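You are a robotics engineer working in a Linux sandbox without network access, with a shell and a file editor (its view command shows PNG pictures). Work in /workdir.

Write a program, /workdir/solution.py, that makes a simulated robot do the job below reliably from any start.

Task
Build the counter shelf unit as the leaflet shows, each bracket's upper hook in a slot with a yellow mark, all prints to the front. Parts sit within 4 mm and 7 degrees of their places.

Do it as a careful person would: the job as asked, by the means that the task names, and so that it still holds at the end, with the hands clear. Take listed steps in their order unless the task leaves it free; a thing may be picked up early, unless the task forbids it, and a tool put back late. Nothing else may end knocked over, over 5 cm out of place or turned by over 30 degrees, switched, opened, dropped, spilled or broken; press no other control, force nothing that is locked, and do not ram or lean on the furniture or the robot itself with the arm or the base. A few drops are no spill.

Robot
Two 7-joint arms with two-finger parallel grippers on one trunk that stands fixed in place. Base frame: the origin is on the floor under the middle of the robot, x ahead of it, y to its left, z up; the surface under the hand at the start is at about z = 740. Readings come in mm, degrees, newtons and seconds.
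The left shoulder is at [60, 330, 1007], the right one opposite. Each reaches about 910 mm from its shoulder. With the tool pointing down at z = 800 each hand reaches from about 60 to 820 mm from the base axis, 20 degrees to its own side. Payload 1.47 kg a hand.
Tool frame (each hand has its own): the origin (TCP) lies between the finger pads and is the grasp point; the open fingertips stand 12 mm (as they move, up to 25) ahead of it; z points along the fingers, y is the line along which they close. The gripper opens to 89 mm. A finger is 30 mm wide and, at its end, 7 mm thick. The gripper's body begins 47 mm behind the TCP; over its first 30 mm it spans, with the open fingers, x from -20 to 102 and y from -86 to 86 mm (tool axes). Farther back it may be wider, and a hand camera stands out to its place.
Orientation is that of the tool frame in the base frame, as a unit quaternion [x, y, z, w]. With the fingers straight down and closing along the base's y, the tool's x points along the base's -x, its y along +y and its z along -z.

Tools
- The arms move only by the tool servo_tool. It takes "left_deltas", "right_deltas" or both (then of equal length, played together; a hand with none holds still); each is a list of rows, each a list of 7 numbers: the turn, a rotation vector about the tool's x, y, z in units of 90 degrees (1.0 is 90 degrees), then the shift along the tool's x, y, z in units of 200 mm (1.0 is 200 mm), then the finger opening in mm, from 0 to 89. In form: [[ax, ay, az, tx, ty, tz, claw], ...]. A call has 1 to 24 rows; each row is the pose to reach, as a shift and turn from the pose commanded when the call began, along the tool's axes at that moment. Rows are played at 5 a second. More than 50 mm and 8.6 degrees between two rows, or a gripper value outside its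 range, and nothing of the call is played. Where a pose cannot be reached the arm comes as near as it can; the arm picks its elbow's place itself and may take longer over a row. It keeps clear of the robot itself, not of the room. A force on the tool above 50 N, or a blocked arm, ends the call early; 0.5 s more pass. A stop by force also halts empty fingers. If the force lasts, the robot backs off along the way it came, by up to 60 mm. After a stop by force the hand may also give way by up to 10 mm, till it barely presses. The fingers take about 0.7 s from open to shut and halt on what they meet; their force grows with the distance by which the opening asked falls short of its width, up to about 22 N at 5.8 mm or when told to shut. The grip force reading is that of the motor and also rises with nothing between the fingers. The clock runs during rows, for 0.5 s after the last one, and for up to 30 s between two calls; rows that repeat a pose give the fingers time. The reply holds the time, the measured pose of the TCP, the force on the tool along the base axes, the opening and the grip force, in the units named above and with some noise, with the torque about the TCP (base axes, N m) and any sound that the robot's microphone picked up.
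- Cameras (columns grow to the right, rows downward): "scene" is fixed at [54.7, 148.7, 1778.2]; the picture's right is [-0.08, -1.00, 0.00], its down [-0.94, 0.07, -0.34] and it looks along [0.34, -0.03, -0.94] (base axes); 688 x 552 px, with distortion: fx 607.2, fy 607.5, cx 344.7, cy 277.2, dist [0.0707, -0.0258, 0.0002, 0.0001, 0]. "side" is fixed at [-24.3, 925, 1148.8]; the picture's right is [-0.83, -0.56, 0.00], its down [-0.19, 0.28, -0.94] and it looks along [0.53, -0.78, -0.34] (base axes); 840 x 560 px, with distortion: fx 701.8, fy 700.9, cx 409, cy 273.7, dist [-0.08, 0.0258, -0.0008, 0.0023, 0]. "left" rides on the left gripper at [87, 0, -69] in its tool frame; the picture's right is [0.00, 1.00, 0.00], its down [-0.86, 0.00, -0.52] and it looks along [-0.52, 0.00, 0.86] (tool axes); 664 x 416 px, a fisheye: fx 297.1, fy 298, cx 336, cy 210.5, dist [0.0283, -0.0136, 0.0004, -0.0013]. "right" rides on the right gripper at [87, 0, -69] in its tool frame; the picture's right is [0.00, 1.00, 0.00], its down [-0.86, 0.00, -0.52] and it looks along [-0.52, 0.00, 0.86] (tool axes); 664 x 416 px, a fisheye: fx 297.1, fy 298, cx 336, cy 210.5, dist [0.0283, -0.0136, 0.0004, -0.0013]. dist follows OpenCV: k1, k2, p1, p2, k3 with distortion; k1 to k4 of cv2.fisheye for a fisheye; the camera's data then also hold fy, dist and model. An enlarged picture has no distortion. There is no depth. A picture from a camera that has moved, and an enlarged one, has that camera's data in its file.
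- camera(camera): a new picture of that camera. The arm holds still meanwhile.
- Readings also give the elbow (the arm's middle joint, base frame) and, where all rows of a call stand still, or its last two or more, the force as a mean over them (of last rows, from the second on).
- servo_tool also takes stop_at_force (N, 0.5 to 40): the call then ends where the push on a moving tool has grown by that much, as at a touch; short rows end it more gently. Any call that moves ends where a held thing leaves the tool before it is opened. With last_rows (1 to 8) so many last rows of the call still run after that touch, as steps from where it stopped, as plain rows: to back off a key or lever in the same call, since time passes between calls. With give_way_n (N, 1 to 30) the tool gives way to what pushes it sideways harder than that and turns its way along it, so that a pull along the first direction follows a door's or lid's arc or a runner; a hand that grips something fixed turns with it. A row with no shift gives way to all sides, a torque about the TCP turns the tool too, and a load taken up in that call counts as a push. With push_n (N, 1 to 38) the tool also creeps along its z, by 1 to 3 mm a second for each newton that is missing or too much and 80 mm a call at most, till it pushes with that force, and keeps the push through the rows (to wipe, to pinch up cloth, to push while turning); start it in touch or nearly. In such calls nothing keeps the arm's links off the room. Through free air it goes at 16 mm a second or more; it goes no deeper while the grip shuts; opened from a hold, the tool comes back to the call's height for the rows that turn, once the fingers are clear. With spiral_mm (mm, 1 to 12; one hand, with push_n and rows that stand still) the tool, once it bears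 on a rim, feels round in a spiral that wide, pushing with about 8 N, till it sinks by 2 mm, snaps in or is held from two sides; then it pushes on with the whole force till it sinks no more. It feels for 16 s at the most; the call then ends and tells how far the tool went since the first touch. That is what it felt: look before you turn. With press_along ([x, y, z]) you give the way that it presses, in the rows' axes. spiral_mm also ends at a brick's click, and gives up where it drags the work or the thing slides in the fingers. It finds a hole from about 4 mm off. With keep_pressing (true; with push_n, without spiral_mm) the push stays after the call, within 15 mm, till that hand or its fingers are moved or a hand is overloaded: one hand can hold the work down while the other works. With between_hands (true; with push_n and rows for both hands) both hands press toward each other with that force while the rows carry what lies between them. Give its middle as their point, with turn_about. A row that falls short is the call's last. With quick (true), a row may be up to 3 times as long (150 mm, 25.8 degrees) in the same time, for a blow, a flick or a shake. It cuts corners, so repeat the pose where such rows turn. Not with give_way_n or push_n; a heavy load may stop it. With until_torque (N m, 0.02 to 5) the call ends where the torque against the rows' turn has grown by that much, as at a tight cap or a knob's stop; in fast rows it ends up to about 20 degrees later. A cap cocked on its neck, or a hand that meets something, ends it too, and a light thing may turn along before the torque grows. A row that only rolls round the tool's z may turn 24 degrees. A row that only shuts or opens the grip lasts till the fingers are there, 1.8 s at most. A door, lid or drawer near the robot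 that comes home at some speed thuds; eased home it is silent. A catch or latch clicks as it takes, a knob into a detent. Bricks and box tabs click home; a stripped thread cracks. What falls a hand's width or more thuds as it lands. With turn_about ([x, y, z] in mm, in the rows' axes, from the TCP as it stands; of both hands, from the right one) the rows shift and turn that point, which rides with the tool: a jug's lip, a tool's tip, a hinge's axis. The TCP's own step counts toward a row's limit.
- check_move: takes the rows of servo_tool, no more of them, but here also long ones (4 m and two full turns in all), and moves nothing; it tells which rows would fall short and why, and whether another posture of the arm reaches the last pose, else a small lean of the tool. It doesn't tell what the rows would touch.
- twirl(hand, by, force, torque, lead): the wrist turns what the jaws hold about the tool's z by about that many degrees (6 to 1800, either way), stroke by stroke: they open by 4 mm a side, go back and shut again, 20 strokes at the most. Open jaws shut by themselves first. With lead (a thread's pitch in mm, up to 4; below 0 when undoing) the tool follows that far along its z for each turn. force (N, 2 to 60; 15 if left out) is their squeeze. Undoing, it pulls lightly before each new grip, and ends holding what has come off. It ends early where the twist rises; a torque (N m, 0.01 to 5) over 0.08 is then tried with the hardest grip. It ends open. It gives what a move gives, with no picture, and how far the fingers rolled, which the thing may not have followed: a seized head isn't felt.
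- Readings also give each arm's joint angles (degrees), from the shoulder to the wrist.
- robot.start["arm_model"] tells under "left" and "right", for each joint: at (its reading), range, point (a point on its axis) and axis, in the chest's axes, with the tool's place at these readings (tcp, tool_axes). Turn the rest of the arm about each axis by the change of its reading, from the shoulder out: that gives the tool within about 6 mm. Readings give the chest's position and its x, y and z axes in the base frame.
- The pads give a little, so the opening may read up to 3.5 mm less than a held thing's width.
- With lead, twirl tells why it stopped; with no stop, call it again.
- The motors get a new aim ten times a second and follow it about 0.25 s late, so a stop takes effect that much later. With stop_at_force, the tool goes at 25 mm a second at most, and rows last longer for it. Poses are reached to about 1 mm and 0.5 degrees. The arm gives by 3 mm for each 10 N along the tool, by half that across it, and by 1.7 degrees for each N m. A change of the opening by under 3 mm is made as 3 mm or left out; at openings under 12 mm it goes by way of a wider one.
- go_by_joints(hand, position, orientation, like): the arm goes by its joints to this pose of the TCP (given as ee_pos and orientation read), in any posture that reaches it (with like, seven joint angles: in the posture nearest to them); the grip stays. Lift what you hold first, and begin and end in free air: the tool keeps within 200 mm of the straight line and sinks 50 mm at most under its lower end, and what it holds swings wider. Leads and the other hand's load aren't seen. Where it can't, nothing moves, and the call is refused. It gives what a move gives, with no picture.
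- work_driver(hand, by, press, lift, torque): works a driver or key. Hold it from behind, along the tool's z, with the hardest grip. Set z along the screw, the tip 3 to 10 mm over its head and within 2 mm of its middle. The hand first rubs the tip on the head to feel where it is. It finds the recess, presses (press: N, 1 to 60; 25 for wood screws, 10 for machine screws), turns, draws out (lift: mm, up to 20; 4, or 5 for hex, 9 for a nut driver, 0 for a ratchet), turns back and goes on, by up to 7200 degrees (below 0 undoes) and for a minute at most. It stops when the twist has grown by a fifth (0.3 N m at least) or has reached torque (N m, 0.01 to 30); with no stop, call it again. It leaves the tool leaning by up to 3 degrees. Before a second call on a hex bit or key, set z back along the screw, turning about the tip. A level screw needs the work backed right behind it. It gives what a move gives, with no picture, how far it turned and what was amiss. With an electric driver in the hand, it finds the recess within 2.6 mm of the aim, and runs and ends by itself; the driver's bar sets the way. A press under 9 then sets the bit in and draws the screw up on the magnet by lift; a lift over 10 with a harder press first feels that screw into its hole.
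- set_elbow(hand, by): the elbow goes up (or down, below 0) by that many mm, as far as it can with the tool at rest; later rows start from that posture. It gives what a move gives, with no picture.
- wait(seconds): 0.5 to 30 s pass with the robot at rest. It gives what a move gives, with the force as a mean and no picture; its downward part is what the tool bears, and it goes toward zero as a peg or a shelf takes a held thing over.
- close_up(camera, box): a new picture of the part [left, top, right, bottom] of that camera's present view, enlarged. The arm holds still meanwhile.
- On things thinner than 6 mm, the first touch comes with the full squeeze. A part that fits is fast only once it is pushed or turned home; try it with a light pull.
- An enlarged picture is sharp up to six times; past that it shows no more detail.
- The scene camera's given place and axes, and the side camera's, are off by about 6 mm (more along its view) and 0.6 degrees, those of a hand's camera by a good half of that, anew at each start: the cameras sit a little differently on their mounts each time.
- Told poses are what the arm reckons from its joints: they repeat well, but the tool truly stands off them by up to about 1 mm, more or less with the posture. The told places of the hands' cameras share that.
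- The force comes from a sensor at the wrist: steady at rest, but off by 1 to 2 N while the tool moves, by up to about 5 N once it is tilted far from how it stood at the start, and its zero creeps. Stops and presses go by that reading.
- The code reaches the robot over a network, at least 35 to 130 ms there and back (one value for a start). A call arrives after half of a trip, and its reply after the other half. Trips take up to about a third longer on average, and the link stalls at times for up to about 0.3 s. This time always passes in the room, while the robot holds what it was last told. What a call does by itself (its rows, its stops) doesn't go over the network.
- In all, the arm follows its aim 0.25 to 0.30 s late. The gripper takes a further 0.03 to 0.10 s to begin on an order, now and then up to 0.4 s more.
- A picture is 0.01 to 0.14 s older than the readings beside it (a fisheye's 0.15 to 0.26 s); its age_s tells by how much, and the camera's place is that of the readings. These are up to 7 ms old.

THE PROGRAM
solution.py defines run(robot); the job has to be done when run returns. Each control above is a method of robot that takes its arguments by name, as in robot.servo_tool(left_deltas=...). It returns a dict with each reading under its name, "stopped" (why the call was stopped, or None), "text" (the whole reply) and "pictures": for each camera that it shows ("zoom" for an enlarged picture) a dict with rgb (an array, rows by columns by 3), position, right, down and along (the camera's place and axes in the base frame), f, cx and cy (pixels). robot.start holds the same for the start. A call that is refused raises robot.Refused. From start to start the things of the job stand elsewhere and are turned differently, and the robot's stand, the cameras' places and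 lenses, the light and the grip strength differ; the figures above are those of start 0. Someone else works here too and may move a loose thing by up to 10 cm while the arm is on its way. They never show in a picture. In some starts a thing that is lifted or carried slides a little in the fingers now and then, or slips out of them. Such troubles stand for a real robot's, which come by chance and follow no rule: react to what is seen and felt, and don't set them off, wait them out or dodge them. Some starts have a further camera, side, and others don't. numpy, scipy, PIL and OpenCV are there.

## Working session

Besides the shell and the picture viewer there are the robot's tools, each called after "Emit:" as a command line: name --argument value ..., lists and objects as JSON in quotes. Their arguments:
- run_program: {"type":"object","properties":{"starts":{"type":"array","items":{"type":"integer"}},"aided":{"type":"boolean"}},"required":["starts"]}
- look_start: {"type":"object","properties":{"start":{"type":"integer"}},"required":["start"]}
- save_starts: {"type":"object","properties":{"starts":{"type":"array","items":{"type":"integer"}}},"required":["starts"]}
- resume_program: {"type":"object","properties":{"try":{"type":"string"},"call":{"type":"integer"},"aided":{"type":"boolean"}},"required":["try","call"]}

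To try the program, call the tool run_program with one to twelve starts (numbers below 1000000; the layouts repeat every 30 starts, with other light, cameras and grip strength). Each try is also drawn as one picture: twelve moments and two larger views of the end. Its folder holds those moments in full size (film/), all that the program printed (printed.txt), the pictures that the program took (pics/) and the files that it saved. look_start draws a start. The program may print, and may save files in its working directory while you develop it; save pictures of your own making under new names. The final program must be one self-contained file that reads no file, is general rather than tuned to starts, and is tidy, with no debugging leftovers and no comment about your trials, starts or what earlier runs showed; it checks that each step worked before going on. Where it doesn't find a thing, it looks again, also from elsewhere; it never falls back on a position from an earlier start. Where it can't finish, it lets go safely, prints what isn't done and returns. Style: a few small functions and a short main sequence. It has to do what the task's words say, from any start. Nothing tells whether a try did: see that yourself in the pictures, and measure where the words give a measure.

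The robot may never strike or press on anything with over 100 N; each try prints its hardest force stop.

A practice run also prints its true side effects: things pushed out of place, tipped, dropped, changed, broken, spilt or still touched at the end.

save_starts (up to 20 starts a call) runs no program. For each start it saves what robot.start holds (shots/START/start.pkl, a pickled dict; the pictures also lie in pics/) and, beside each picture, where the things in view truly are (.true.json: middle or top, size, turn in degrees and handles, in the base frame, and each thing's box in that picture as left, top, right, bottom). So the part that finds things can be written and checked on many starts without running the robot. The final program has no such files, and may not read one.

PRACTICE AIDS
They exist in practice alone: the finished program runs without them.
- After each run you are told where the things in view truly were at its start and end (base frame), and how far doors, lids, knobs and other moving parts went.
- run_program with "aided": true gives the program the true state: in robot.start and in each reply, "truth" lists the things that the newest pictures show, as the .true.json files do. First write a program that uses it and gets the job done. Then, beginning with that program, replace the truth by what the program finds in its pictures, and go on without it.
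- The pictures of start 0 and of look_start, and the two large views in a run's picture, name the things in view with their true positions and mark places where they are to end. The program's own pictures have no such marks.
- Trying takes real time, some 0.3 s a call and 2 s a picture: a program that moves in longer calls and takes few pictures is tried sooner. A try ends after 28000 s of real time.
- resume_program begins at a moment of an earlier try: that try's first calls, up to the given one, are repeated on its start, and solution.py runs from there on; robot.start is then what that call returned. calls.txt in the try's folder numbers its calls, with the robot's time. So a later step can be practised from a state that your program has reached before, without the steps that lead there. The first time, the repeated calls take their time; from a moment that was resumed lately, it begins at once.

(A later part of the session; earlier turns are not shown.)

Emit:
run_program --starts '[0,1,4,5]' --aided true

```text
start 0: the program ran to its end; ended at 119 s after 77 calls; force stops 0; side effects: none; picture: runs/011_start0/film.png
truly, at the start (base frame, mm): shelf base middle [544.0, 154.0, 761.0], turned 8.0 degrees; slotted upright middle [651.0, -86.0, 856.0], turned 101.0 degrees; back panel middle [418.0, -147.0, 794.0], turned -90.0 degrees; slotted upright middle [655.0, -214.0, 856.0], turned -4.0 degrees; back panel middle [473.0, -147.0, 794.0], turned -90.0 degrees; shelf bracket middle [303.0, 199.0, 765.0], turned -95.0 degrees; shelf divider middle [318.0, 230.0, 764.0], turned -5.0 degrees; shelf bracket middle [298.0, 137.0, 765.0], turned -95.0 degrees; shelf divider middle [313.0, 168.0, 764.0], turned -5.0 degrees; metal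 shelf middle [292.0, 381.0, 757.0], turned -94.0 degrees; price fence middle [322.0, -147.0, 761.0], turned -90.0 degrees; shelf bracket middle [293.0, 76.0, 765.0], turned -95.0 degrees; shelf divider middle [308.0, 106.0, 764.0], turned -5.0 degrees; shelf bracket middle [288.0, 14.0, 765.0], turned -95.0 degrees; shelf divider middle [303.0, 44.0, 764.0], turned -5.0 degrees; metal shelf middle [460.0, 406.0, 757.0], turned -91.0 degrees
truly, at the end (base frame, mm): shelf base middle [544.0, 154.0, 761.0], turned 8.0 degrees; slotted upright middle [651.0, -86.0, 856.0], turned 101.0 degrees; back panel middle [418.0, -147.0, 794.0], turned -90.0 degrees; slotted upright middle [655.0, -214.0, 856.0], turned -4.0 degrees; back panel middle [473.0, -147.0, 794.0], turned -90.0 degrees; shelf bracket middle [304.0, 197.0, 773.0], turned -95.0 degrees; shelf divider middle [318.0, 229.0, 764.0], turned -5.0 degrees; shelf bracket middle [299.0, 135.0, 773.0], turned -95.0 degrees; shelf divider middle [315.0, 168.0, 764.0], turned -5.0 degrees; metal shelf middle [292.0, 381.0, 757.0], turned -94.0 degrees; price fence middle [322.0, -147.0, 761.0], turned -90.0 degrees; shelf bracket middle [293.0, 76.0, 765.0], turned -95.0 degrees; shelf divider middle [308.0, 106.0, 764.0], turned -5.0 degrees; shelf bracket middle [290.0, 15.0, 771.0], turned -95.0 degrees; shelf divider middle [302.0, 44.0, 764.0], turned -5.0 degrees; metal shelf middle [460.0, 406.0, 757.0], turned -91.0 degrees
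JOINTS left 9.6 [ 400.5  329.6 1099.7] [-5.1, -26.4, 3.9, 120.3, 1.6, 86.0, -1.7] None
bra at [ 0. -0. 26.] y-95 t0 o22.1|grip [-0. -0. 26.] y-95 t0 o2.6|lift [-0.  0. 26.] y-95 t0 o2.6|c1 [-1. -0. 26.] y-95 t0 o2.6|c2 [-1. -0. 26.] y-95 t0 o2.6|
div at [-0.  1. 26.] y-5 t0 o22.1|grip [ 0. -0. 26.] y-5 t0 o2.6|lift [ 1. -0. 26.] y-5 t0 o2.6|c1 [ 1.  0. 26.] y-5 t0 o2.6|c2 [ 0.  1. 26.] y-5 t0 o2.6|
bra at [ 0. -1. 25.] y-95 t0 o22.1|grip [ 0.  0. 25.] y-95 t0 o2.6|lift [-1. -0. 26.] y-95 t0 o2.6|c1 [ 0.  0. 26.] y-95 t0 o2.6|c2 [ 0.  0. 25.] y-95 t0 o2.6|
div at [ 0.  1. 26.] y-5 t0 o22.1|grip [ 0.  0. 26.] y-5 t0 o2.6|lift [ 1. -0. 26.] y-5 t0 o2.6|c1 [ 1.  0. 26.] y-5 t0 o2.6|c2 [ 1.  0. 26.] y-5 t0 o2.6|
bra at [-0.  0. 26.] y-95 t0 o22.1|grip [-1. -0. 26.] y-95 t0 o2.6|lift [-1.  0. 26.] y-95 t0 o2.6|c1 [-1. -0. 26.] y-95 t0 o2.6|c2 [-1.  1. 26.] y-95 t0 o2.6|
div at [ 0. -0. 26.] y-5 t0 o22.1|grip [ 0. -0. 26.] y-5 t0 o2.6|lift [ 0. -0. 26.] y-5 t0 o2.6|c1 [ 0.  0. 25.] y-5 t0 o2.6|c2 [ 0.  0. 26.] y-5 t0 o2.6|
bra at [-1.  0. 25.] y-95 t0 o22.1|grip [-0.  0. 25.] y-95 t0 o2.6|lift [-0.  0. 25.] y-95 t0 o2.6|c1 [-0.  1. 25.] y-95 t0 o2.6|c2 [-1.  0. 25.] y-95 t0 o2.6|
div at [ 1. -0. 26.] y-5 t0 o22.1|grip [-0. -0. 26.] y-5 t0 o2.6|lift [ 0. -0. 26.] y-5 t0 o2.6|c1 [ 0.  1. 26.] y-5 t0 o2.6|c2 [ 0. -0. 26.] y-5 t0 o2.6|

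start 1: the program ran to its end; ended at 122 s after 77 calls; force stops 0; side effects: none; picture: runs/011_start1/film.png
truly, at the start (base frame, mm): shelf base middle [545.0, 182.0, 761.0], turned -180.0 degrees; slotted upright middle [627.0, -48.0, 856.0], turned -117.0 degrees; back panel middle [416.0, -143.0, 794.0], turned -95.0 degrees; slotted upright middle [677.0, -144.0, 856.0], turned 54.0 degrees; back panel middle [471.0, -148.0, 794.0], turned -95.0 degrees; shelf bracket middle [316.0, 197.0, 765.0], turned -91.0 degrees; shelf divider middle [329.0, 228.0, 764.0], turned -1.0 degrees; shelf bracket middle [315.0, 135.0, 765.0], turned -91.0 degrees; shelf divider middle [329.0, 166.0, 764.0], turned -1.0 degrees; metal shelf middle [305.0, 399.0, 757.0], turned -100.0 degrees; price fence middle [321.0, -135.0, 761.0], turned -95.0 degrees; shelf bracket middle [314.0, 73.0, 765.0], turned -91.0 degrees; shelf divider middle [328.0, 104.0, 764.0], turned -1.0 degrees; shelf bracket middle [313.0, 11.0, 765.0], turned -91.0 degrees; shelf divider middle [327.0, 42.0, 764.0], turned -1.0 degrees; metal shelf middle [479.0, 381.0, 757.0], turned -86.0 degrees
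truly, at the end (base frame, mm): shelf base middle [545.0, 182.0, 761.0], turned -180.0 degrees; slotted upright middle [627.0, -48.0, 856.0], turned -117.0 degrees; back panel middle [416.0, -143.0, 794.0], turned -95.0 degrees; slotted upright middle [677.0, -144.0, 856.0], turned 54.0 degrees; back panel middle [471.0, -148.0, 794.0], turned -95.0 degrees; shelf bracket middle [317.0, 197.0, 765.0], turned -91.0 degrees; shelf divider middle [331.0, 228.0, 764.0], turned -1.0 degrees; shelf bracket middle [316.0, 136.0, 765.0], turned -91.0 degrees; shelf divider middle [329.0, 166.0, 764.0], turned -1.0 degrees; metal shelf middle [305.0, 399.0, 757.0], turned -100.0 degrees; price fence middle [321.0, -135.0, 761.0], turned -95.0 degrees; shelf bracket middle [315.0, 71.0, 773.0], turned -91.0 degrees; shelf divider middle [329.0, 104.0, 764.0], turned -1.0 degrees; shelf bracket middle [314.0, 12.0, 765.0], turned -91.0 degrees; shelf divider middle [329.0, 43.0, 764.0], turned -1.0 degrees; metal shelf middle [479.0, 381.0, 757.0], turned -86.0 degrees
JOINTS left 9.6 [ 400.8  329.6 1099.4] [-4.8, -26.3, 3.7, 120.3, 1.7, 86.0, -1.7] None
bra at [-1.  0. 25.] y-91 t0 o22.0|grip [-1.  0. 25.] y-91 t0 o2.9|lift [-2.  0. 25.] y-91 t0 o2.9|c1 [-1.  0. 25.] y-91 t0 o2.9|c2 [-1. -0. 25.] y-91 t0 o2.9|
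div at [-0.  0. 26.] y-1 t0 o22.0|grip [ 1.  0. 26.] y-1 t0 o2.9|lift [-0.  0. 27.] y-1 t0 o2.9|c1 [-0. -0. 30.] y-1 t0 o2.9|c2 [ 0. -1. 35.] y-1 t0 o2.9|
bra at [ 1. -1. 25.] y-91 t0 o22.0|grip [ 1. -0. 25.] y-91 t0 o2.9|lift [ 0. -0. 25.] y-91 t0 o2.9|c1 [ 1.  0. 25.] y-91 t0 o2.9|c2 [ 0. -0. 24.] y-91 t0 o2.9|
div at [ 0.  0. 26.] y-1 t0 o22.0|grip [-1. -0. 26.] y-1 t0 o2.9|lift [-0. -0. 25.] y-1 t0 o2.9|c1 [-1.  0. 26.] y-1 t0 o2.9|c2 [-1. -0. 26.] y-1 t0 o2.9|
bra at [ 0.  0. 25.] y-91 t0 o22.0|grip [ 0. -0. 25.] y-91 t0 o2.9|lift [ 0. -0. 25.] y-91 t0 o2.9|c1 [-0. -1. 25.] y-91 t0 o2.9|c2 [ 0. -1. 25.] y-91 t0 o2.9|
div at [-0. -1. 26.] y-1 t0 o22.0|grip [ 0. -0. 26.] y-1 t0 o2.9|lift [ 0. -0. 25.] y-1 t0 o2.9|c1 [ 0. -0. 25.] y-1 t0 o2.9|c2 [ 0. -0. 26.] y-1 t0 o2.9|
bra at [ 1. -0. 25.] y-91 t0 o22.0|grip [ 1.  0. 25.] y-91 t0 o2.9|lift [ 0. -0. 24.] y-91 t0 o2.9|c1 [ 0. -1. 26.] y-91 t0 o2.9|c2 [ 1.  0. 25.] y-91 t0 o2.9|
div at [ 0. -0. 26.] y-1 t0 o22.0|grip [ 0. -0. 26.] y-1 t0 o2.9|lift [ 0.  0. 26.] y-1 t0 o2.9|c1 [ 0. -1. 31.] y-1 t0 o2.9|c2 [ 0.  0. 31.] y-1 t0 o2.9|

start 4: the program ran to its end; ended at 121 s after 77 calls; force stops 0; side effects: none; picture: runs/011_start4/film.png
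truly, at the start (base frame, mm): shelf base middle [524.0, 79.0, 761.0], turned -88.0 degrees; slotted upright middle [664.0, 87.0, 856.0], turned -64.0 degrees; back panel middle [405.0, -179.0, 794.0], turned -91.0 degrees; slotted upright middle [635.0, -62.0, 856.0], turned 117.0 degrees; back panel middle [460.0, -180.0, 794.0], turned -91.0 degrees; shelf bracket middle [351.0, 155.0, 765.0], turned -97.0 degrees; shelf divider middle [368.0, 184.0, 764.0], turned -7.0 degrees; shelf bracket middle [344.0, 93.0, 765.0], turned -97.0 degrees; shelf divider middle [360.0, 123.0, 764.0], turned -7.0 degrees; metal shelf middle [321.0, 340.0, 757.0], turned -91.0 degrees; price fence middle [309.0, -177.0, 761.0], turned -91.0 degrees; shelf bracket middle [336.0, 31.0, 765.0], turned -97.0 degrees; shelf divider middle [353.0, 61.0, 764.0], turned -7.0 degrees; shelf bracket middle [329.0, -30.0, 765.0], turned -97.0 degrees; shelf divider middle [346.0, 0.0, 764.0], turned -7.0 degrees; metal shelf middle [473.0, 348.0, 757.0], turned -92.0 degrees
truly, at the end (base frame, mm): shelf base middle [524.0, 79.0, 761.0], turned -88.0 degrees; slotted upright middle [664.0, 87.0, 856.0], turned -64.0 degrees; back panel middle [405.0, -179.0, 794.0], turned -91.0 degrees; slotted upright middle [635.0, -62.0, 856.0], turned 117.0 degrees; back panel middle [460.0, -180.0, 794.0], turned -91.0 degrees; shelf bracket middle [354.0, 157.0, 765.0], turned -97.0 degrees; shelf divider middle [370.0, 186.0, 764.0], turned -7.0 degrees; shelf bracket middle [349.0, 102.0, 770.0], turned -95.0 degrees; shelf divider middle [362.0, 125.0, 764.0], turned -7.0 degrees; metal shelf middle [321.0, 340.0, 757.0], turned -91.0 degrees; price fence middle [309.0, -177.0, 761.0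], turned -91.0 degrees; shelf bracket middle [339.0, 34.0, 765.0], turned -97.0 degrees; shelf divider middle [356.0, 62.0, 764.0], turned -7.0 degrees; shelf bracket middle [332.0, -28.0, 765.0], turned -97.0 degrees; shelf divider middle [347.0, 1.0, 764.0], turned -7.0 degrees; metal shelf middle [473.0, 348.0, 757.0], turned -92.0 degrees
JOINTS left 10.9 [ 399.7  330.1 1100.4] [-5.5, -26.7, 4.1, 120.5, 1.8, 85.9, -2.0] None
bra at [ 0. -0. 25.] y-97 t0 o22.0|grip [ 0. -0. 25.] y-97 t0 o2.9|lift [ 1. -0. 25.] y-97 t0 o2.9|c1 [ 1. -1. 25.] y-97 t0 o2.9|c2 [ 0. -1. 25.] y-97 t0 o2.9|
div at [ 0. -1. 26.] y-7 t0 o22.0|grip [ 1. -1. 26.] y-7 t0 o2.9|lift [ 1. -0. 26.] y-7 t0 o2.9|c1 [ 1. -1. 26.] y-7 t0 o2.9|c2 [ 0. -0. 26.] y-7 t0 o2.9|
bra at [ 1.  0. 25.] y-97 t0 o22.0|grip [ 1. -0. 25.] y-97 t0 o2.9|lift [ 0. -0. 25.] y-97 t0 o2.9|c1 [ 0. -0. 26.] y-97 t0 o2.9|c2 [ 0. -0. 26.] y-97 t0 o2.9|
div at [ 1. -0. 26.] y-7 t2 o22.0|grip [-0. -0. 27.] y-7 t0 o2.9|lift [ 1. -1. 27.] y-7 t0 o2.9|c1 [-0. -0. 26.] y-7 t0 o2.9|c2 [-0. -1. 26.] y-7 t0 o2.9|
bra at [ 0. -2. 26.] y-97 t0 o22.0|grip [ 1. -1. 25.] y-97 t0 o2.9|lift [ 1. -1. 25.] y-97 t0 o2.9|c1 [ 1. -0. 25.] y-97 t0 o2.9|c2 [ 2. -1. 25.] y-97 t0 o2.9|
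div at [ 1.  0. 26.] y-7 t0 o22.0|grip [ 1. -1. 26.] y-7 t0 o2.9|lift [ 1. -1. 26.] y-7 t0 o2.9|c1 [ 1. -1. 26.] y-7 t0 o2.9|c2 [ 1. -1. 26.] y-7 t0 o2.9|
bra at [ 2. -1. 25.] y-97 t0 o22.0|grip [ 2. -0. 25.] y-97 t1 o2.9|lift [ 2. -0. 25.] y-97 t0 o2.9|c1 [ 2. -1. 25.] y-97 t0 o2.9|c2 [ 2. -1. 26.] y-97 t0 o2.9|
div at [ 0. -0. 27.] y-7 t0 o22.0|grip [-0. -1. 27.] y-7 t0 o2.9|lift [-0. -1. 26.] y-7 t0 o2.9|c1 [ 0. -1. 26.] y-7 t0 o2.9|c2 [ 1. -1. 26.] y-7 t0 o2.9|

start 5: the program ran to its end; ended at 117 s after 77 calls; force stops 3, the hardest at 50 N; side effects: none; picture: runs/011_start5/film.png
truly, at the start (base frame, mm): shelf base middle [495.0, 172.0, 761.0], turned -88.0 degrees; slotted upright middle [620.0, 187.0, 856.0], turned 33.0 degrees; back panel middle [414.0, -91.0, 794.0], turned -94.0 degrees; slotted upright middle [605.0, 45.0, 856.0], turned -109.0 degrees; back panel middle [469.0, -95.0, 794.0], turned -94.0 degrees; shelf bracket middle [321.0, 252.0, 765.0], turned -85.0 degrees; shelf divider middle [331.0, 285.0, 764.0], turned 5.0 degrees; shelf bracket middle [327.0, 190.0, 765.0], turned -85.0 degrees; shelf divider middle [337.0, 223.0, 764.0], turned 5.0 degrees; metal shelf middle [308.0, 441.0, 757.0], turned -80.0 degrees; price fence middle [319.0, -83.0, 761.0], turned -94.0 degrees; shelf bracket middle [332.0, 129.0, 765.0], turned -85.0 degrees; shelf divider middle [343.0, 161.0, 764.0], turned 5.0 degrees; shelf bracket middle [338.0, 67.0, 765.0], turned -85.0 degrees; shelf divider middle [348.0, 99.0, 764.0], turned 5.0 degrees; metal shelf middle [466.0, 444.0, 757.0], turned -89.0 degrees
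truly, at the end (base frame, mm): shelf base middle [495.0, 172.0, 761.0], turned -88.0 degrees; slotted upright middle [620.0, 187.0, 856.0], turned 33.0 degrees; back panel middle [414.0, -91.0, 794.0], turned -94.0 degrees; slotted upright middle [605.0, 45.0, 856.0], turned -109.0 degrees; back panel middle [469.0, -95.0, 794.0], turned -94.0 degrees; shelf bracket middle [341.0, 262.0, 765.0], turned -158.0 degrees; shelf divider middle [348.0, 281.0, 768.0], turned 7.0 degrees; shelf bracket middle [341.0, 194.0, 765.0], turned 22.0 degrees; shelf divider middle [355.0, 224.0, 764.0], turned 5.0 degrees; metal shelf middle [308.0, 441.0, 757.0], turned -80.0 degrees; price fence middle [319.0, -83.0, 761.0], turned -94.0 degrees; shelf bracket middle [353.0, 131.0, 771.0], turned -85.0 degrees; shelf divider middle [360.0, 162.0, 764.0], turned 5.0 degrees; shelf bracket middle [357.0, 67.0, 773.0], turned -85.0 degrees; shelf divider middle [365.0, 101.0, 764.0], turned 5.0 degrees; metal shelf middle [466.0, 444.0, 757.0], turned -89.0 degrees
JOINTS left 8.9 [ 400.4  329.5 1099.9] [-5.3, -26.1, 4.0, 120.0, 1.8, 86.3, -1.9] None
bra at [ 0. -0. 25.] y-85 t0 o21.6|grip [ 0. -0. 25.] y-85 t0 o2.7|lift [-0.  0. 25.] y-85 t0 o2.7|c1 [-0. -0. 25.] y-85 t0 o2.7|c2 [ 0. -0. 25.] y-85 t0 o2.7|
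STOP stopped in row 3 (left hand): the force on the tool passed its limit at 50 N (the readings are from after the stop); the commanded pose is now the measured one
div at [ 0.  1. 26.] y5 t0 o21.9|grip [ 1.  0. 26.] y5 t0 o2.7|lift [ 1. -0. 25.] y5 t0 o2.7|c1 [ 1. -1. 26.] y5 t0 o2.7|c2 [ 1. -0. 26.] y5 t0 o2.7|
STOP stopped in row 3 (left hand): the force on the tool passed its limit at 50 N (the readings are from after the stop); the commanded pose is now the measured one
bra at [ 1.  8. 36.] y-85 t0 o21.9|grip [ 1. -0. 36.] y-85 t1 o2.7|lift [ 1.  0. 36.] y-85 t1 o2.7|c1 [ 1. -0. 36.] y-85 t1 o2.7|c2 [ 2. -0. 36.] y-85 t1 o2.7|
div at [15.  3. 25.] y3 t2 o21.9|grip [15.  0. 26.] y5 t0 o2.7|lift [15. -0. 26.] y5 t0 o2.7|c1 [14. -1. 25.] y5 t0 o2.7|c2 [15. -0. 25.] y5 t0 o2.7|
bra at [13. -1. 25.] y-86 t1 o21.9|grip [13.  0. 25.] y-85 t1 o2.7|lift [14. -0. 24.] y-85 t1 o2.7|c1 [14. -0. 24.] y-85 t0 o2.7|c2 [14.  0. 25.] y-85 t1 o2.7|
STOP stopped in row 3 (left hand): the force on the tool passed its limit at 50 N (the readings are from after the stop); the commanded pose is now the measured one
div at [13.  1. 46.] y5 t0 o21.9|grip [13.  1. 46.] y5 t0 o0.0|lift [ 12.  -0. 136.] y5 t0 o0.0|c1 [-101.   20.  252.] y7 t90 o0.0|c2 [11. -1. 66.] y5 t0 o0.0|
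bra at [16.  1. 25.] y-86 t0 o21.9|grip [16. -0. 25.] y-85 t0 o2.7|lift [16. -0. 25.] y-85 t0 o2.7|c1 [16.  0. 26.] y-85 t0 o2.7|c2 [16.  0. 25.] y-85 t0 o2.7|
div at [15. -1. 26.] y5 t2 o21.9|grip [15. -0. 26.] y5 t0 o2.7|lift [16.  0. 26.] y5 t0 o2.7|c1 [16. -1. 26.] y5 t0 o2.7|c2 [15.  0. 26.] y5 t0 o2.7|
```

```bash
cd /workdir; ls; ls w runs; cat w/xlib.py
```

```text
pics
runs
shots
solution.py
start0
w
runs:
003_start0
004_start2
005_start2
006_start2
007_start2
008_start2
009_start2
010_start2
011_start0
011_start1
011_start4
011_start5

w:
ba.py
cam.py
e1.py
e2.py
e3.py
e4.py
e5.py
e6.py
m.py
m1.png
m2.png
mont.py
top0.png
top1.png
xlib.py
import numpy as np, cv2, pickle
from scipy.spatial.transform import Rotation as Rot
np.set_printoptions(precision=2,suppress=True,linewidth=200)
def frame(p=(0,0,0),R=None):
    T=np.eye(4); T[:3,3]=p
    if R is not None: T[:3,:3]=R
    return T
def turn(axis,deg): return frame(R=Rot.from_euler(axis,deg,degrees=True).as_matrix())
def shift(x=0,y=0,z=0): return frame((x,y,z))
inv=np.linalg.inv
def down(x,y,z,yaw=0,pitch=0,roll=0):
    return shift(x,y,z)@turn('z',yaw)@turn('y',180+pitch)@turn('x',roll)
CAM=frame((87,0,-69),np.array([[0,1,0],[-.8555,0,-.5178],[-.5178,0,.8555]]).T)
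def project(p,X):
    X=np.asarray(X,float)
    R=np.array([p['right'],p['down'],p['along']],float)
    c=(X-p['position'])@R.T
    x,y,z=c[...,0],c[...,1],c[...,2]
    d=p.get('dist')
    if d is None:
        u,v=x/z,y/z
    elif p['model']=='fisheye':
        r=np.hypot(x,y)+1e-9; t=np.arctan2(r,z); t2=t*t
        td=t*(1+t2*(d[0]+t2*(d[1]+t2*(d[2]+t2*d[3]))))
        u,v=x/r*td,y/r*td
    else:
        a,b=x/z,y/z; r2=a*a+b*b; k=1+r2*(d[0]+r2*(d[1]+r2*d[4]))
        u=a*k+2*d[2]*a*b+d[3]*(r2+2*a*a); v=b*k+d[2]*(r2+2*b*b)+2*d[3]*a*b
    return np.stack([p['cx']+p['f']*u,p['cy']+p.get('fy',p['f'])*v],-1)
class Arm:
    def __init__(s,robot,hand):
        s.robot=robot; s.hand=hand; s.r=robot.start; s.cmd=s.pose(); s.open=min(89,s.r[hand+'_opening']); s.lens=None
        s.lens=robot.start['pictures'].get(hand)
    def pose(s): return frame(s.r[s.hand+'_ee_pos'],Rot.from_quat(s.r[s.hand+'_orientation']).as_matrix())
    def go(s,T=None,opening=None,step=45,hold=0,say=True,**kw):
        T=s.cmd if T is None else T
        if opening is not None: s.open=opening
        while True:
            D=inv(s.cmd)@T; rv=Rot.from_matrix(D[:3,:3]).as_rotvec(degrees=True)
            n=int(max(1,np.ceil(np.linalg.norm(D[:3,3])/step),np.ceil(np.linalg.norm(rv)/8.3)))
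            m=min(n,24-hold)
            rows=[list(rv*k/n/90)+list(D[:3,3]*k/n/200)+[s.open] for k in range(1,m+1)]
            if m==n: rows+=[rows[-1]]*hold
            s.r=s.robot.servo_tool(**{s.hand+'_deltas':rows},**kw)
            if s.r['stopped']:
                s.cmd=s.pose(); print('STOP',s.r['stopped']); break
            s.cmd=s.cmd@frame(D[:3,3]*m/n,Rot.from_rotvec(rv*m/n,degrees=True).as_matrix())
            if m==n: break
        E=inv(T)@s.pose()
        if say: print(s.hand,'t',s.r['time'],'at',s.pose()[:3,3],'err',E[:3,3],Rot.from_matrix(E[:3,:3]).as_rotvec(degrees=True),'F',s.r[s.hand+'_force'],'o',s.r[s.hand+'_opening'],'j',s.r[s.hand+'_joint angles'])
        return s.r
    def pic(s):
        s.lens=s.robot.camera(camera=s.hand)['pictures'][s.hand]; return s.lens
    def zoom(s,X,k=3):
        C=s.pose()@CAM
        p=dict(s.lens,position=C[:3,3],right=C[:3,0],down=C[:3,1],along=C[:3,2])
        u,v=project(p,X); h,w=s.lens['rgb'].shape[:2]
        bw,bh=w/k,h/k
        l=float(np.clip(u-bw/2,0,w-bw)); t=float(np.clip(v-bh/2,0,h-bh))
        r=s.robot.close_up(camera=s.hand,box=[int(l),int(t),int(l+bw),int(t+bh)])
        return r['pictures']['zoom']
def aim(target,dist,yaw=0,pitch=0,roll=0,off=12):
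    """tool pose whose camera sees target at dist, off degrees above the optical axis (away from fingers)"""
    T=down(0,0,0,yaw,pitch,roll)
    C=T@CAM
    d=C[:3,:3]@np.array([0,-np.sin(np.radians(off)),np.cos(np.radians(off))])
    T[:3,3]=np.asarray(target)-d*dist-C[:3,3]
    return T
def tool(p,heading=0,tilt=0,spin=0):
    """tool z leans by tilt toward heading; spin 0 = camera on the far/upper side"""
    return frame(p)@turn('z',heading)@turn('y',-tilt)@turn('x',180)@turn('z',spin)
def aim2(target,dist,heading,tilt,spin=0,off=12):
    T=tool((0,0,0),heading,tilt,spin); C=T@CAM
    d=C[:3,:3]@np.array([0,-np.sin(np.radians(off)),np.cos(np.radians(off))])
    T[:3,3]=np.asarray(target)-d*dist-C[:3,3]
    return T
def joints(s,T,like=None):
    kw={} if like is None else {'like':like}
    s.r=s.robot.go_by_joints(hand=s.hand,position=list(T[:3,3]),orientation=list(Rot.from_matrix(T[:3,:3]).as_quat()),**kw)
    s.cmd=T.copy(); print('JOINTS',s.hand,s.r['time'],s.pose()[:3,3],s.r[s.hand+'_joint angles'],s.r['stopped'])
Arm.joints=joints
def check(s,Ts):
    rows=[]
    for T in Ts:
        D=inv(s.cmd)@T; rv=Rot.from_matrix(D[:3,:3]).as_rotvec(degrees=True)
        rows.append(list(rv/90)+list(D[:3,3]/200)+[s.open])
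    r=s.robot.check_move(**{s.hand+'_deltas':rows}); print('CHECK',r); return r
Arm.check=check
```

```bash
cd /workdir; cat w/cam.py w/m.py w/mont.py; cat w/e6.py; ls shots/2 shots/2/pics; cat shots/2/pics/*scene.true.json | head -80
```

```text
import numpy as np, cv2, json, pickle, glob
def load(path):
    p=json.load(open(path[:-4]+'.json'))
    for k in ('position','right','down','along','dist'):
        if k in p: p[k]=np.array(p[k],float)
    p['rgb']=cv2.imread(path)[:,:,::-1].copy()
    return p
def start(s): return pickle.load(open(f'/workdir/shots/{s}/start.pkl','rb'))
def truth(s):
    T={}
    for f in glob.glob(f'/workdir/shots/{s}/pics/*.true.json'):
        for t in json.load(open(f))['things']:
            T[(t['name'],tuple(t['centre']))]=t
    return [T[k] for k in sorted(T)]
def project(p,X):
    X=np.asarray(X,float)
    R=np.array([p['right'],p['down'],p['along']],float)
    c=(X-p['position'])@R.T
    x,y,z=c[...,0],c[...,1],c[...,2]
    d=p.get('dist')
    if d is None:
        u,v=x/z,y/z
    elif p['model']=='fisheye':
        r=np.hypot(x,y)+1e-9; t=np.arctan2(r,z); t2=t*t
        td=t*(1+t2*(d[0]+t2*(d[1]+t2*(d[2]+t2*d[3]))))
        u,v=x/r*td,y/r*td
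    else:
        a,b=x/z,y/z; r2=a*a+b*b; k=1+r2*(d[0]+r2*(d[1]+r2*d[4]))
        u=a*k+2*d[2]*a*b+d[3]*(r2+2*a*a); v=b*k+d[2]*(r2+2*b*b)+2*d[3]*a*b
    return np.stack([p['cx']+p['f']*u,p['cy']+p.get('fy',p['f'])*v],-1)
def ortho(p,z,x0=150,x1=900,y0=-450,y1=700,res=1.5):
    xs=np.arange(x1,x0,-res); ys=np.arange(y1,y0,-res)
    X,Y=np.meshgrid(xs,ys,indexing='ij')
    uv=project(p,np.stack([X,Y,np.full_like(X,z)],-1)).astype(np.float32)
    return cv2.remap(p['rgb'],uv[...,0],uv[...,1],cv2.INTER_LINEAR)
def rect(p,o,u,v,ur,vr,res=8,gain=1.0,tick=5):
    """plane view; u to the right, v up; ticks in mm"""
    o,u,v=map(lambda a:np.array(a,float),(o,u,v))
    us=np.arange(ur[0],ur[1],1/res); vs=np.arange(vr[1],vr[0],-1/res)
    X=o+us[None,:,None]*u+vs[:,None,None]*v
    uv=project(p,X).astype(np.float32)
    im=cv2.remap(p['rgb'],uv[...,0],uv[...,1],cv2.INTER_CUBIC)[:,:,::-1].astype(float)
    im=(255*(np.clip(im,0,255)/255)**(1/gain)).astype(np.uint8).copy()
    ov=im.copy()
    for a in range(int(np.ceil(ur[0]/tick))*tick,int(ur[1]),tick):
        x=int(round((a-ur[0])*res)); cv2.line(ov,(x,0),(x,im.shape[0]),(0,255,255),1)
    for a in range(int(np.ceil(vr[0]/tick))*tick,int(vr[1]),tick):
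        y=int(round((vr[1]-a)*res)); cv2.line(ov,(0,y),(im.shape[1],y),(0,255,255),1)
    im=cv2.addWeighted(im,.8,ov,.2,0)
    for a in range(int(np.ceil(ur[0]/tick/2))*tick*2,int(ur[1]),tick*2):
        cv2.putText(im,str(a),(int((a-ur[0])*res)-8,12),0,0.4,(0,255,0),1)
    for a in range(int(np.ceil(vr[0]/tick/2))*tick*2,int(vr[1]),tick*2):
        cv2.putText(im,str(a),(0,int((vr[1]-a)*res)+4),0,0.4,(0,255,0),1)
    return im
def stack(ims,out,vertical=True):
    if vertical:
        w=max(i.shape[1] for i in ims); M=np.vstack([np.pad(i,((0,4),(0,w-i.shape[1]),(0,0))) for i in ims])
    else:
        h=max(i.shape[0] for i in ims); M=np.hstack([np.pad(i,((0,h-i.shape[0]),(0,4),(0,0))) for i in ims])
    if out: cv2.imwrite(out,M)
    return M
import sys; sys.path.insert(0,'/workdir/w')
from ba import *
XR=np.array([1.26,-2.31,0.12,-0.01,-0.25,-0.17]); XL=np.array([1.36,-0.6,-2.68,-0.16,-0.32,0.09])
def G(r,n,x=XR): return fix(load(glob.glob(f'/workdir/runs/{r:03d}_*/pics/{n:03d}_*.png')[0]),x)
import sys,cv2,numpy as np
def mont(files,out,cols=3,scale=1.0,labels=None):
    ims=[cv2.imread(f) for f in files]
    h=max(i.shape[0] for i in ims); w=max(i.shape[1] for i in ims)
    rows=(len(ims)+cols-1)//cols
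    M=np.zeros((rows*h,cols*w,3),np.uint8)
    for k,i in enumerate(ims):
        r,c=divmod(k,cols)
        M[r*h:r*h+i.shape[0],c*w:c*w+i.shape[1]]=i
        cv2.putText(M,(labels[k] if labels else files[k][-28:]),(c*w+5,r*h+18),0,0.55,(0,255,255),1)
    if scale!=1: M=cv2.resize(M,None,fx=scale,fy=scale,interpolation=cv2.INTER_AREA)
    cv2.imwrite(out,M)
if __name__=='__main__':
    mont(sys.argv[4:],sys.argv[1],int(sys.argv[2]),float(sys.argv[3]))
def run(robot):
    L=Arm(robot,'left'); R=Arm(robot,'right')
    p=R.cmd[:3,3]; R.go(down(p[0],p[1],1100),say=False); R.go(down(330,-350,1100),say=False)
    p=L.cmd[:3,3]; L.go(down(p[0],p[1],1100),say=False); L.go(down(400,330,1100),say=False)
    L.joints(tool((400,330,1100),0,0,0),like=[-10,-15,0,115,0,80,0])
    T=[t for t in robot.start['truth'] if t['name'] in('shelf bracket','shelf divider')]
    for t in T:
        yaw=180+t['yaw']+(90 if t['name']=='shelf bracket' else 0); x,y,z=t['centre']
        def rep(tag):
            c=L.pose(); TT=[a for a in L.r['truth'] if a['name']==t['name']]
            a=min(TT,key=lambda a:np.linalg.norm(np.array(a['centre'])-c[:3,3]))
            return '%s %s y%d t%d o%.1f|'%(tag,(inv(c)@np.r_[a['centre'],1])[:3].round(0),a['yaw'],a['tilt'],L.r['left_opening'])
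        L.go(down(x,y,900,yaw=yaw),opening=22,say=False); L.go(down(x,y,790,yaw=yaw),say=False); s=rep('at'); L.go(opening=0,say=False); s+=rep('grip')
        L.go(down(x,y,900,yaw=yaw),step=30,say=False); s+=rep('lift')
        L.go(down(x+100,y+150,1020,yaw=yaw),say=False); s+=rep('c1')
        L.go(down(x,y,830,yaw=yaw),say=False); s+=rep('c2')
        L.go(down(x,y,791,yaw=yaw),step=15,say=False); L.go(opening=22,say=False);L.go(down(x,y,900,yaw=yaw),say=False)
        print(t['name'][6:9],s)
shots/2:
pics
start.pkl

shots/2/pics:
000_left.json
000_left.png
000_left.true.json
000_right.json
000_right.png
000_right.true.json
000_scene.json
000_scene.png
000_scene.true.json
000_side.json
000_side.png
000_side.true.json
{"time_s": 0.0, "things": [{"name": "shelf base", "centre": [488.0, 205.0, 761.0], "size": [250.0, 130.0, 43.0], "yaw": -92.0, "tilt": 0, "foot_top_z": [740.0, 783.0], "box": [313, 156, 452, 316]}, {"name": "slotted upright", "centre": [622.0, 0.0, 856.0], "size": [34.0, 20.0, 232.0], "yaw": 4.0, "tilt": 0, "foot_top_z": [740.0, 972.0], "box": [503, 247, 569, 299]}, {"name": "back panel", "centre": [408.0, -47.0, 794.0], "size": [187.0, 3.0, 97.0], "yaw": -88.0, "tilt": 3, "foot_top_z": [746.0, 843.0], "box": [393, 331, 460, 424]}, {"name": "slotted upright", "centre": [602.0, 139.0, 856.0], "size": [34.0, 20.0, 232.0], "yaw": -124.0, "tilt": 0, "foot_top_z": [740.0, 972.0], "box": [449, 174, 491, 238]}, {"name": "back panel", "centre": [463.0, -45.0, 794.0], "size": [187.0, 3.0, 97.0], "yaw": -88.0, "tilt": 3, "foot_top_z": [746.0, 843.0], "box": [420, 310, 477, 384]}, {"name": "shelf bracket", "centre": [312.0, 299.0, 765.0], "size": [3.0, 97.0, 42.0], "yaw": -94.0, "tilt": 0, "foot_top_z": [744.0, 786.0], "box": [238, 228, 290, 256]}, {"name": "shelf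 divider", "centre": [327.0, 330.0, 764.0], "size": [66.0, 3.0, 40.0], "yaw": -4.0, "tilt": 1, "foot_top_z": [744.0, 784.0], "box": [245, 212, 282, 236]}, {"name": "shelf bracket", "centre": [307.0, 238.0, 765.0], "size": [3.0, 97.0, 42.0], "yaw": -94.0, "tilt": 0, "foot_top_z": [744.0, 786.0], "box": [256, 258, 308, 288]}, {"name": "shelf divider", "centre": [323.0, 268.0, 764.0], "size": [66.0, 3.0, 40.0], "yaw": -4.0, "tilt": 1, "foot_top_z": [744.0, 784.0], "box": [262, 243, 298, 265]}, {"name": "metal shelf", "centre": [296.0, 486.0, 757.0], "size": [223.0, 92.0, 34.0], "yaw": -96.0, "tilt": 0, "foot_top_z": [740.0, 774.0], "box": [154, 104, 256, 232]}, {"name": "price fence", "centre": [313.0, -50.0, 761.0], "size": [190.0, 3.0, 30.0], "yaw": -88.0, "tilt": 0, "foot_top_z": [746.0, 776.0], "box": [346, 368, 418, 469]}, {"name": "shelf bracket", "centre": [303.0, 176.0, 765.0], "size": [3.0, 97.0, 42.0], "yaw": -94.0, "tilt": 0, "foot_top_z": [744.0, 786.0], "box": [274, 289, 326, 320]}, {"name": "shelf divider", "centre": [318.0, 206.0, 764.0], "size": [66.0, 3.0, 40.0], "yaw": -4.0, "tilt": 1, "foot_top_z": [744.0, 784.0], "box": [280, 273, 316, 296]}, {"name": "shelf bracket", "centre": [299.0, 114.0, 765.0], "size": [3.0, 97.0, 42.0], "yaw": -94.0, "tilt": 0, "foot_top_z": [744.0, 786.0], "box": [291, 321, 344, 352]}, {"name": "shelf divider", "centre": [314.0, 144.0, 764.0], "size": [66.0, 3.0, 40.0], "yaw": -4.0, "tilt": 1, "foot_top_z": [744.0, 784.0], "box": [298, 305, 334, 328]}, {"name": "metal shelf", "centre": [427.0, 489.0, 757.0], "size": [223.0, 92.0, 34.0], "yaw": -92.0, "tilt": 0, "foot_top_z": [740.0, 774.0], "box": [213, 67, 319, 193]}]}
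```

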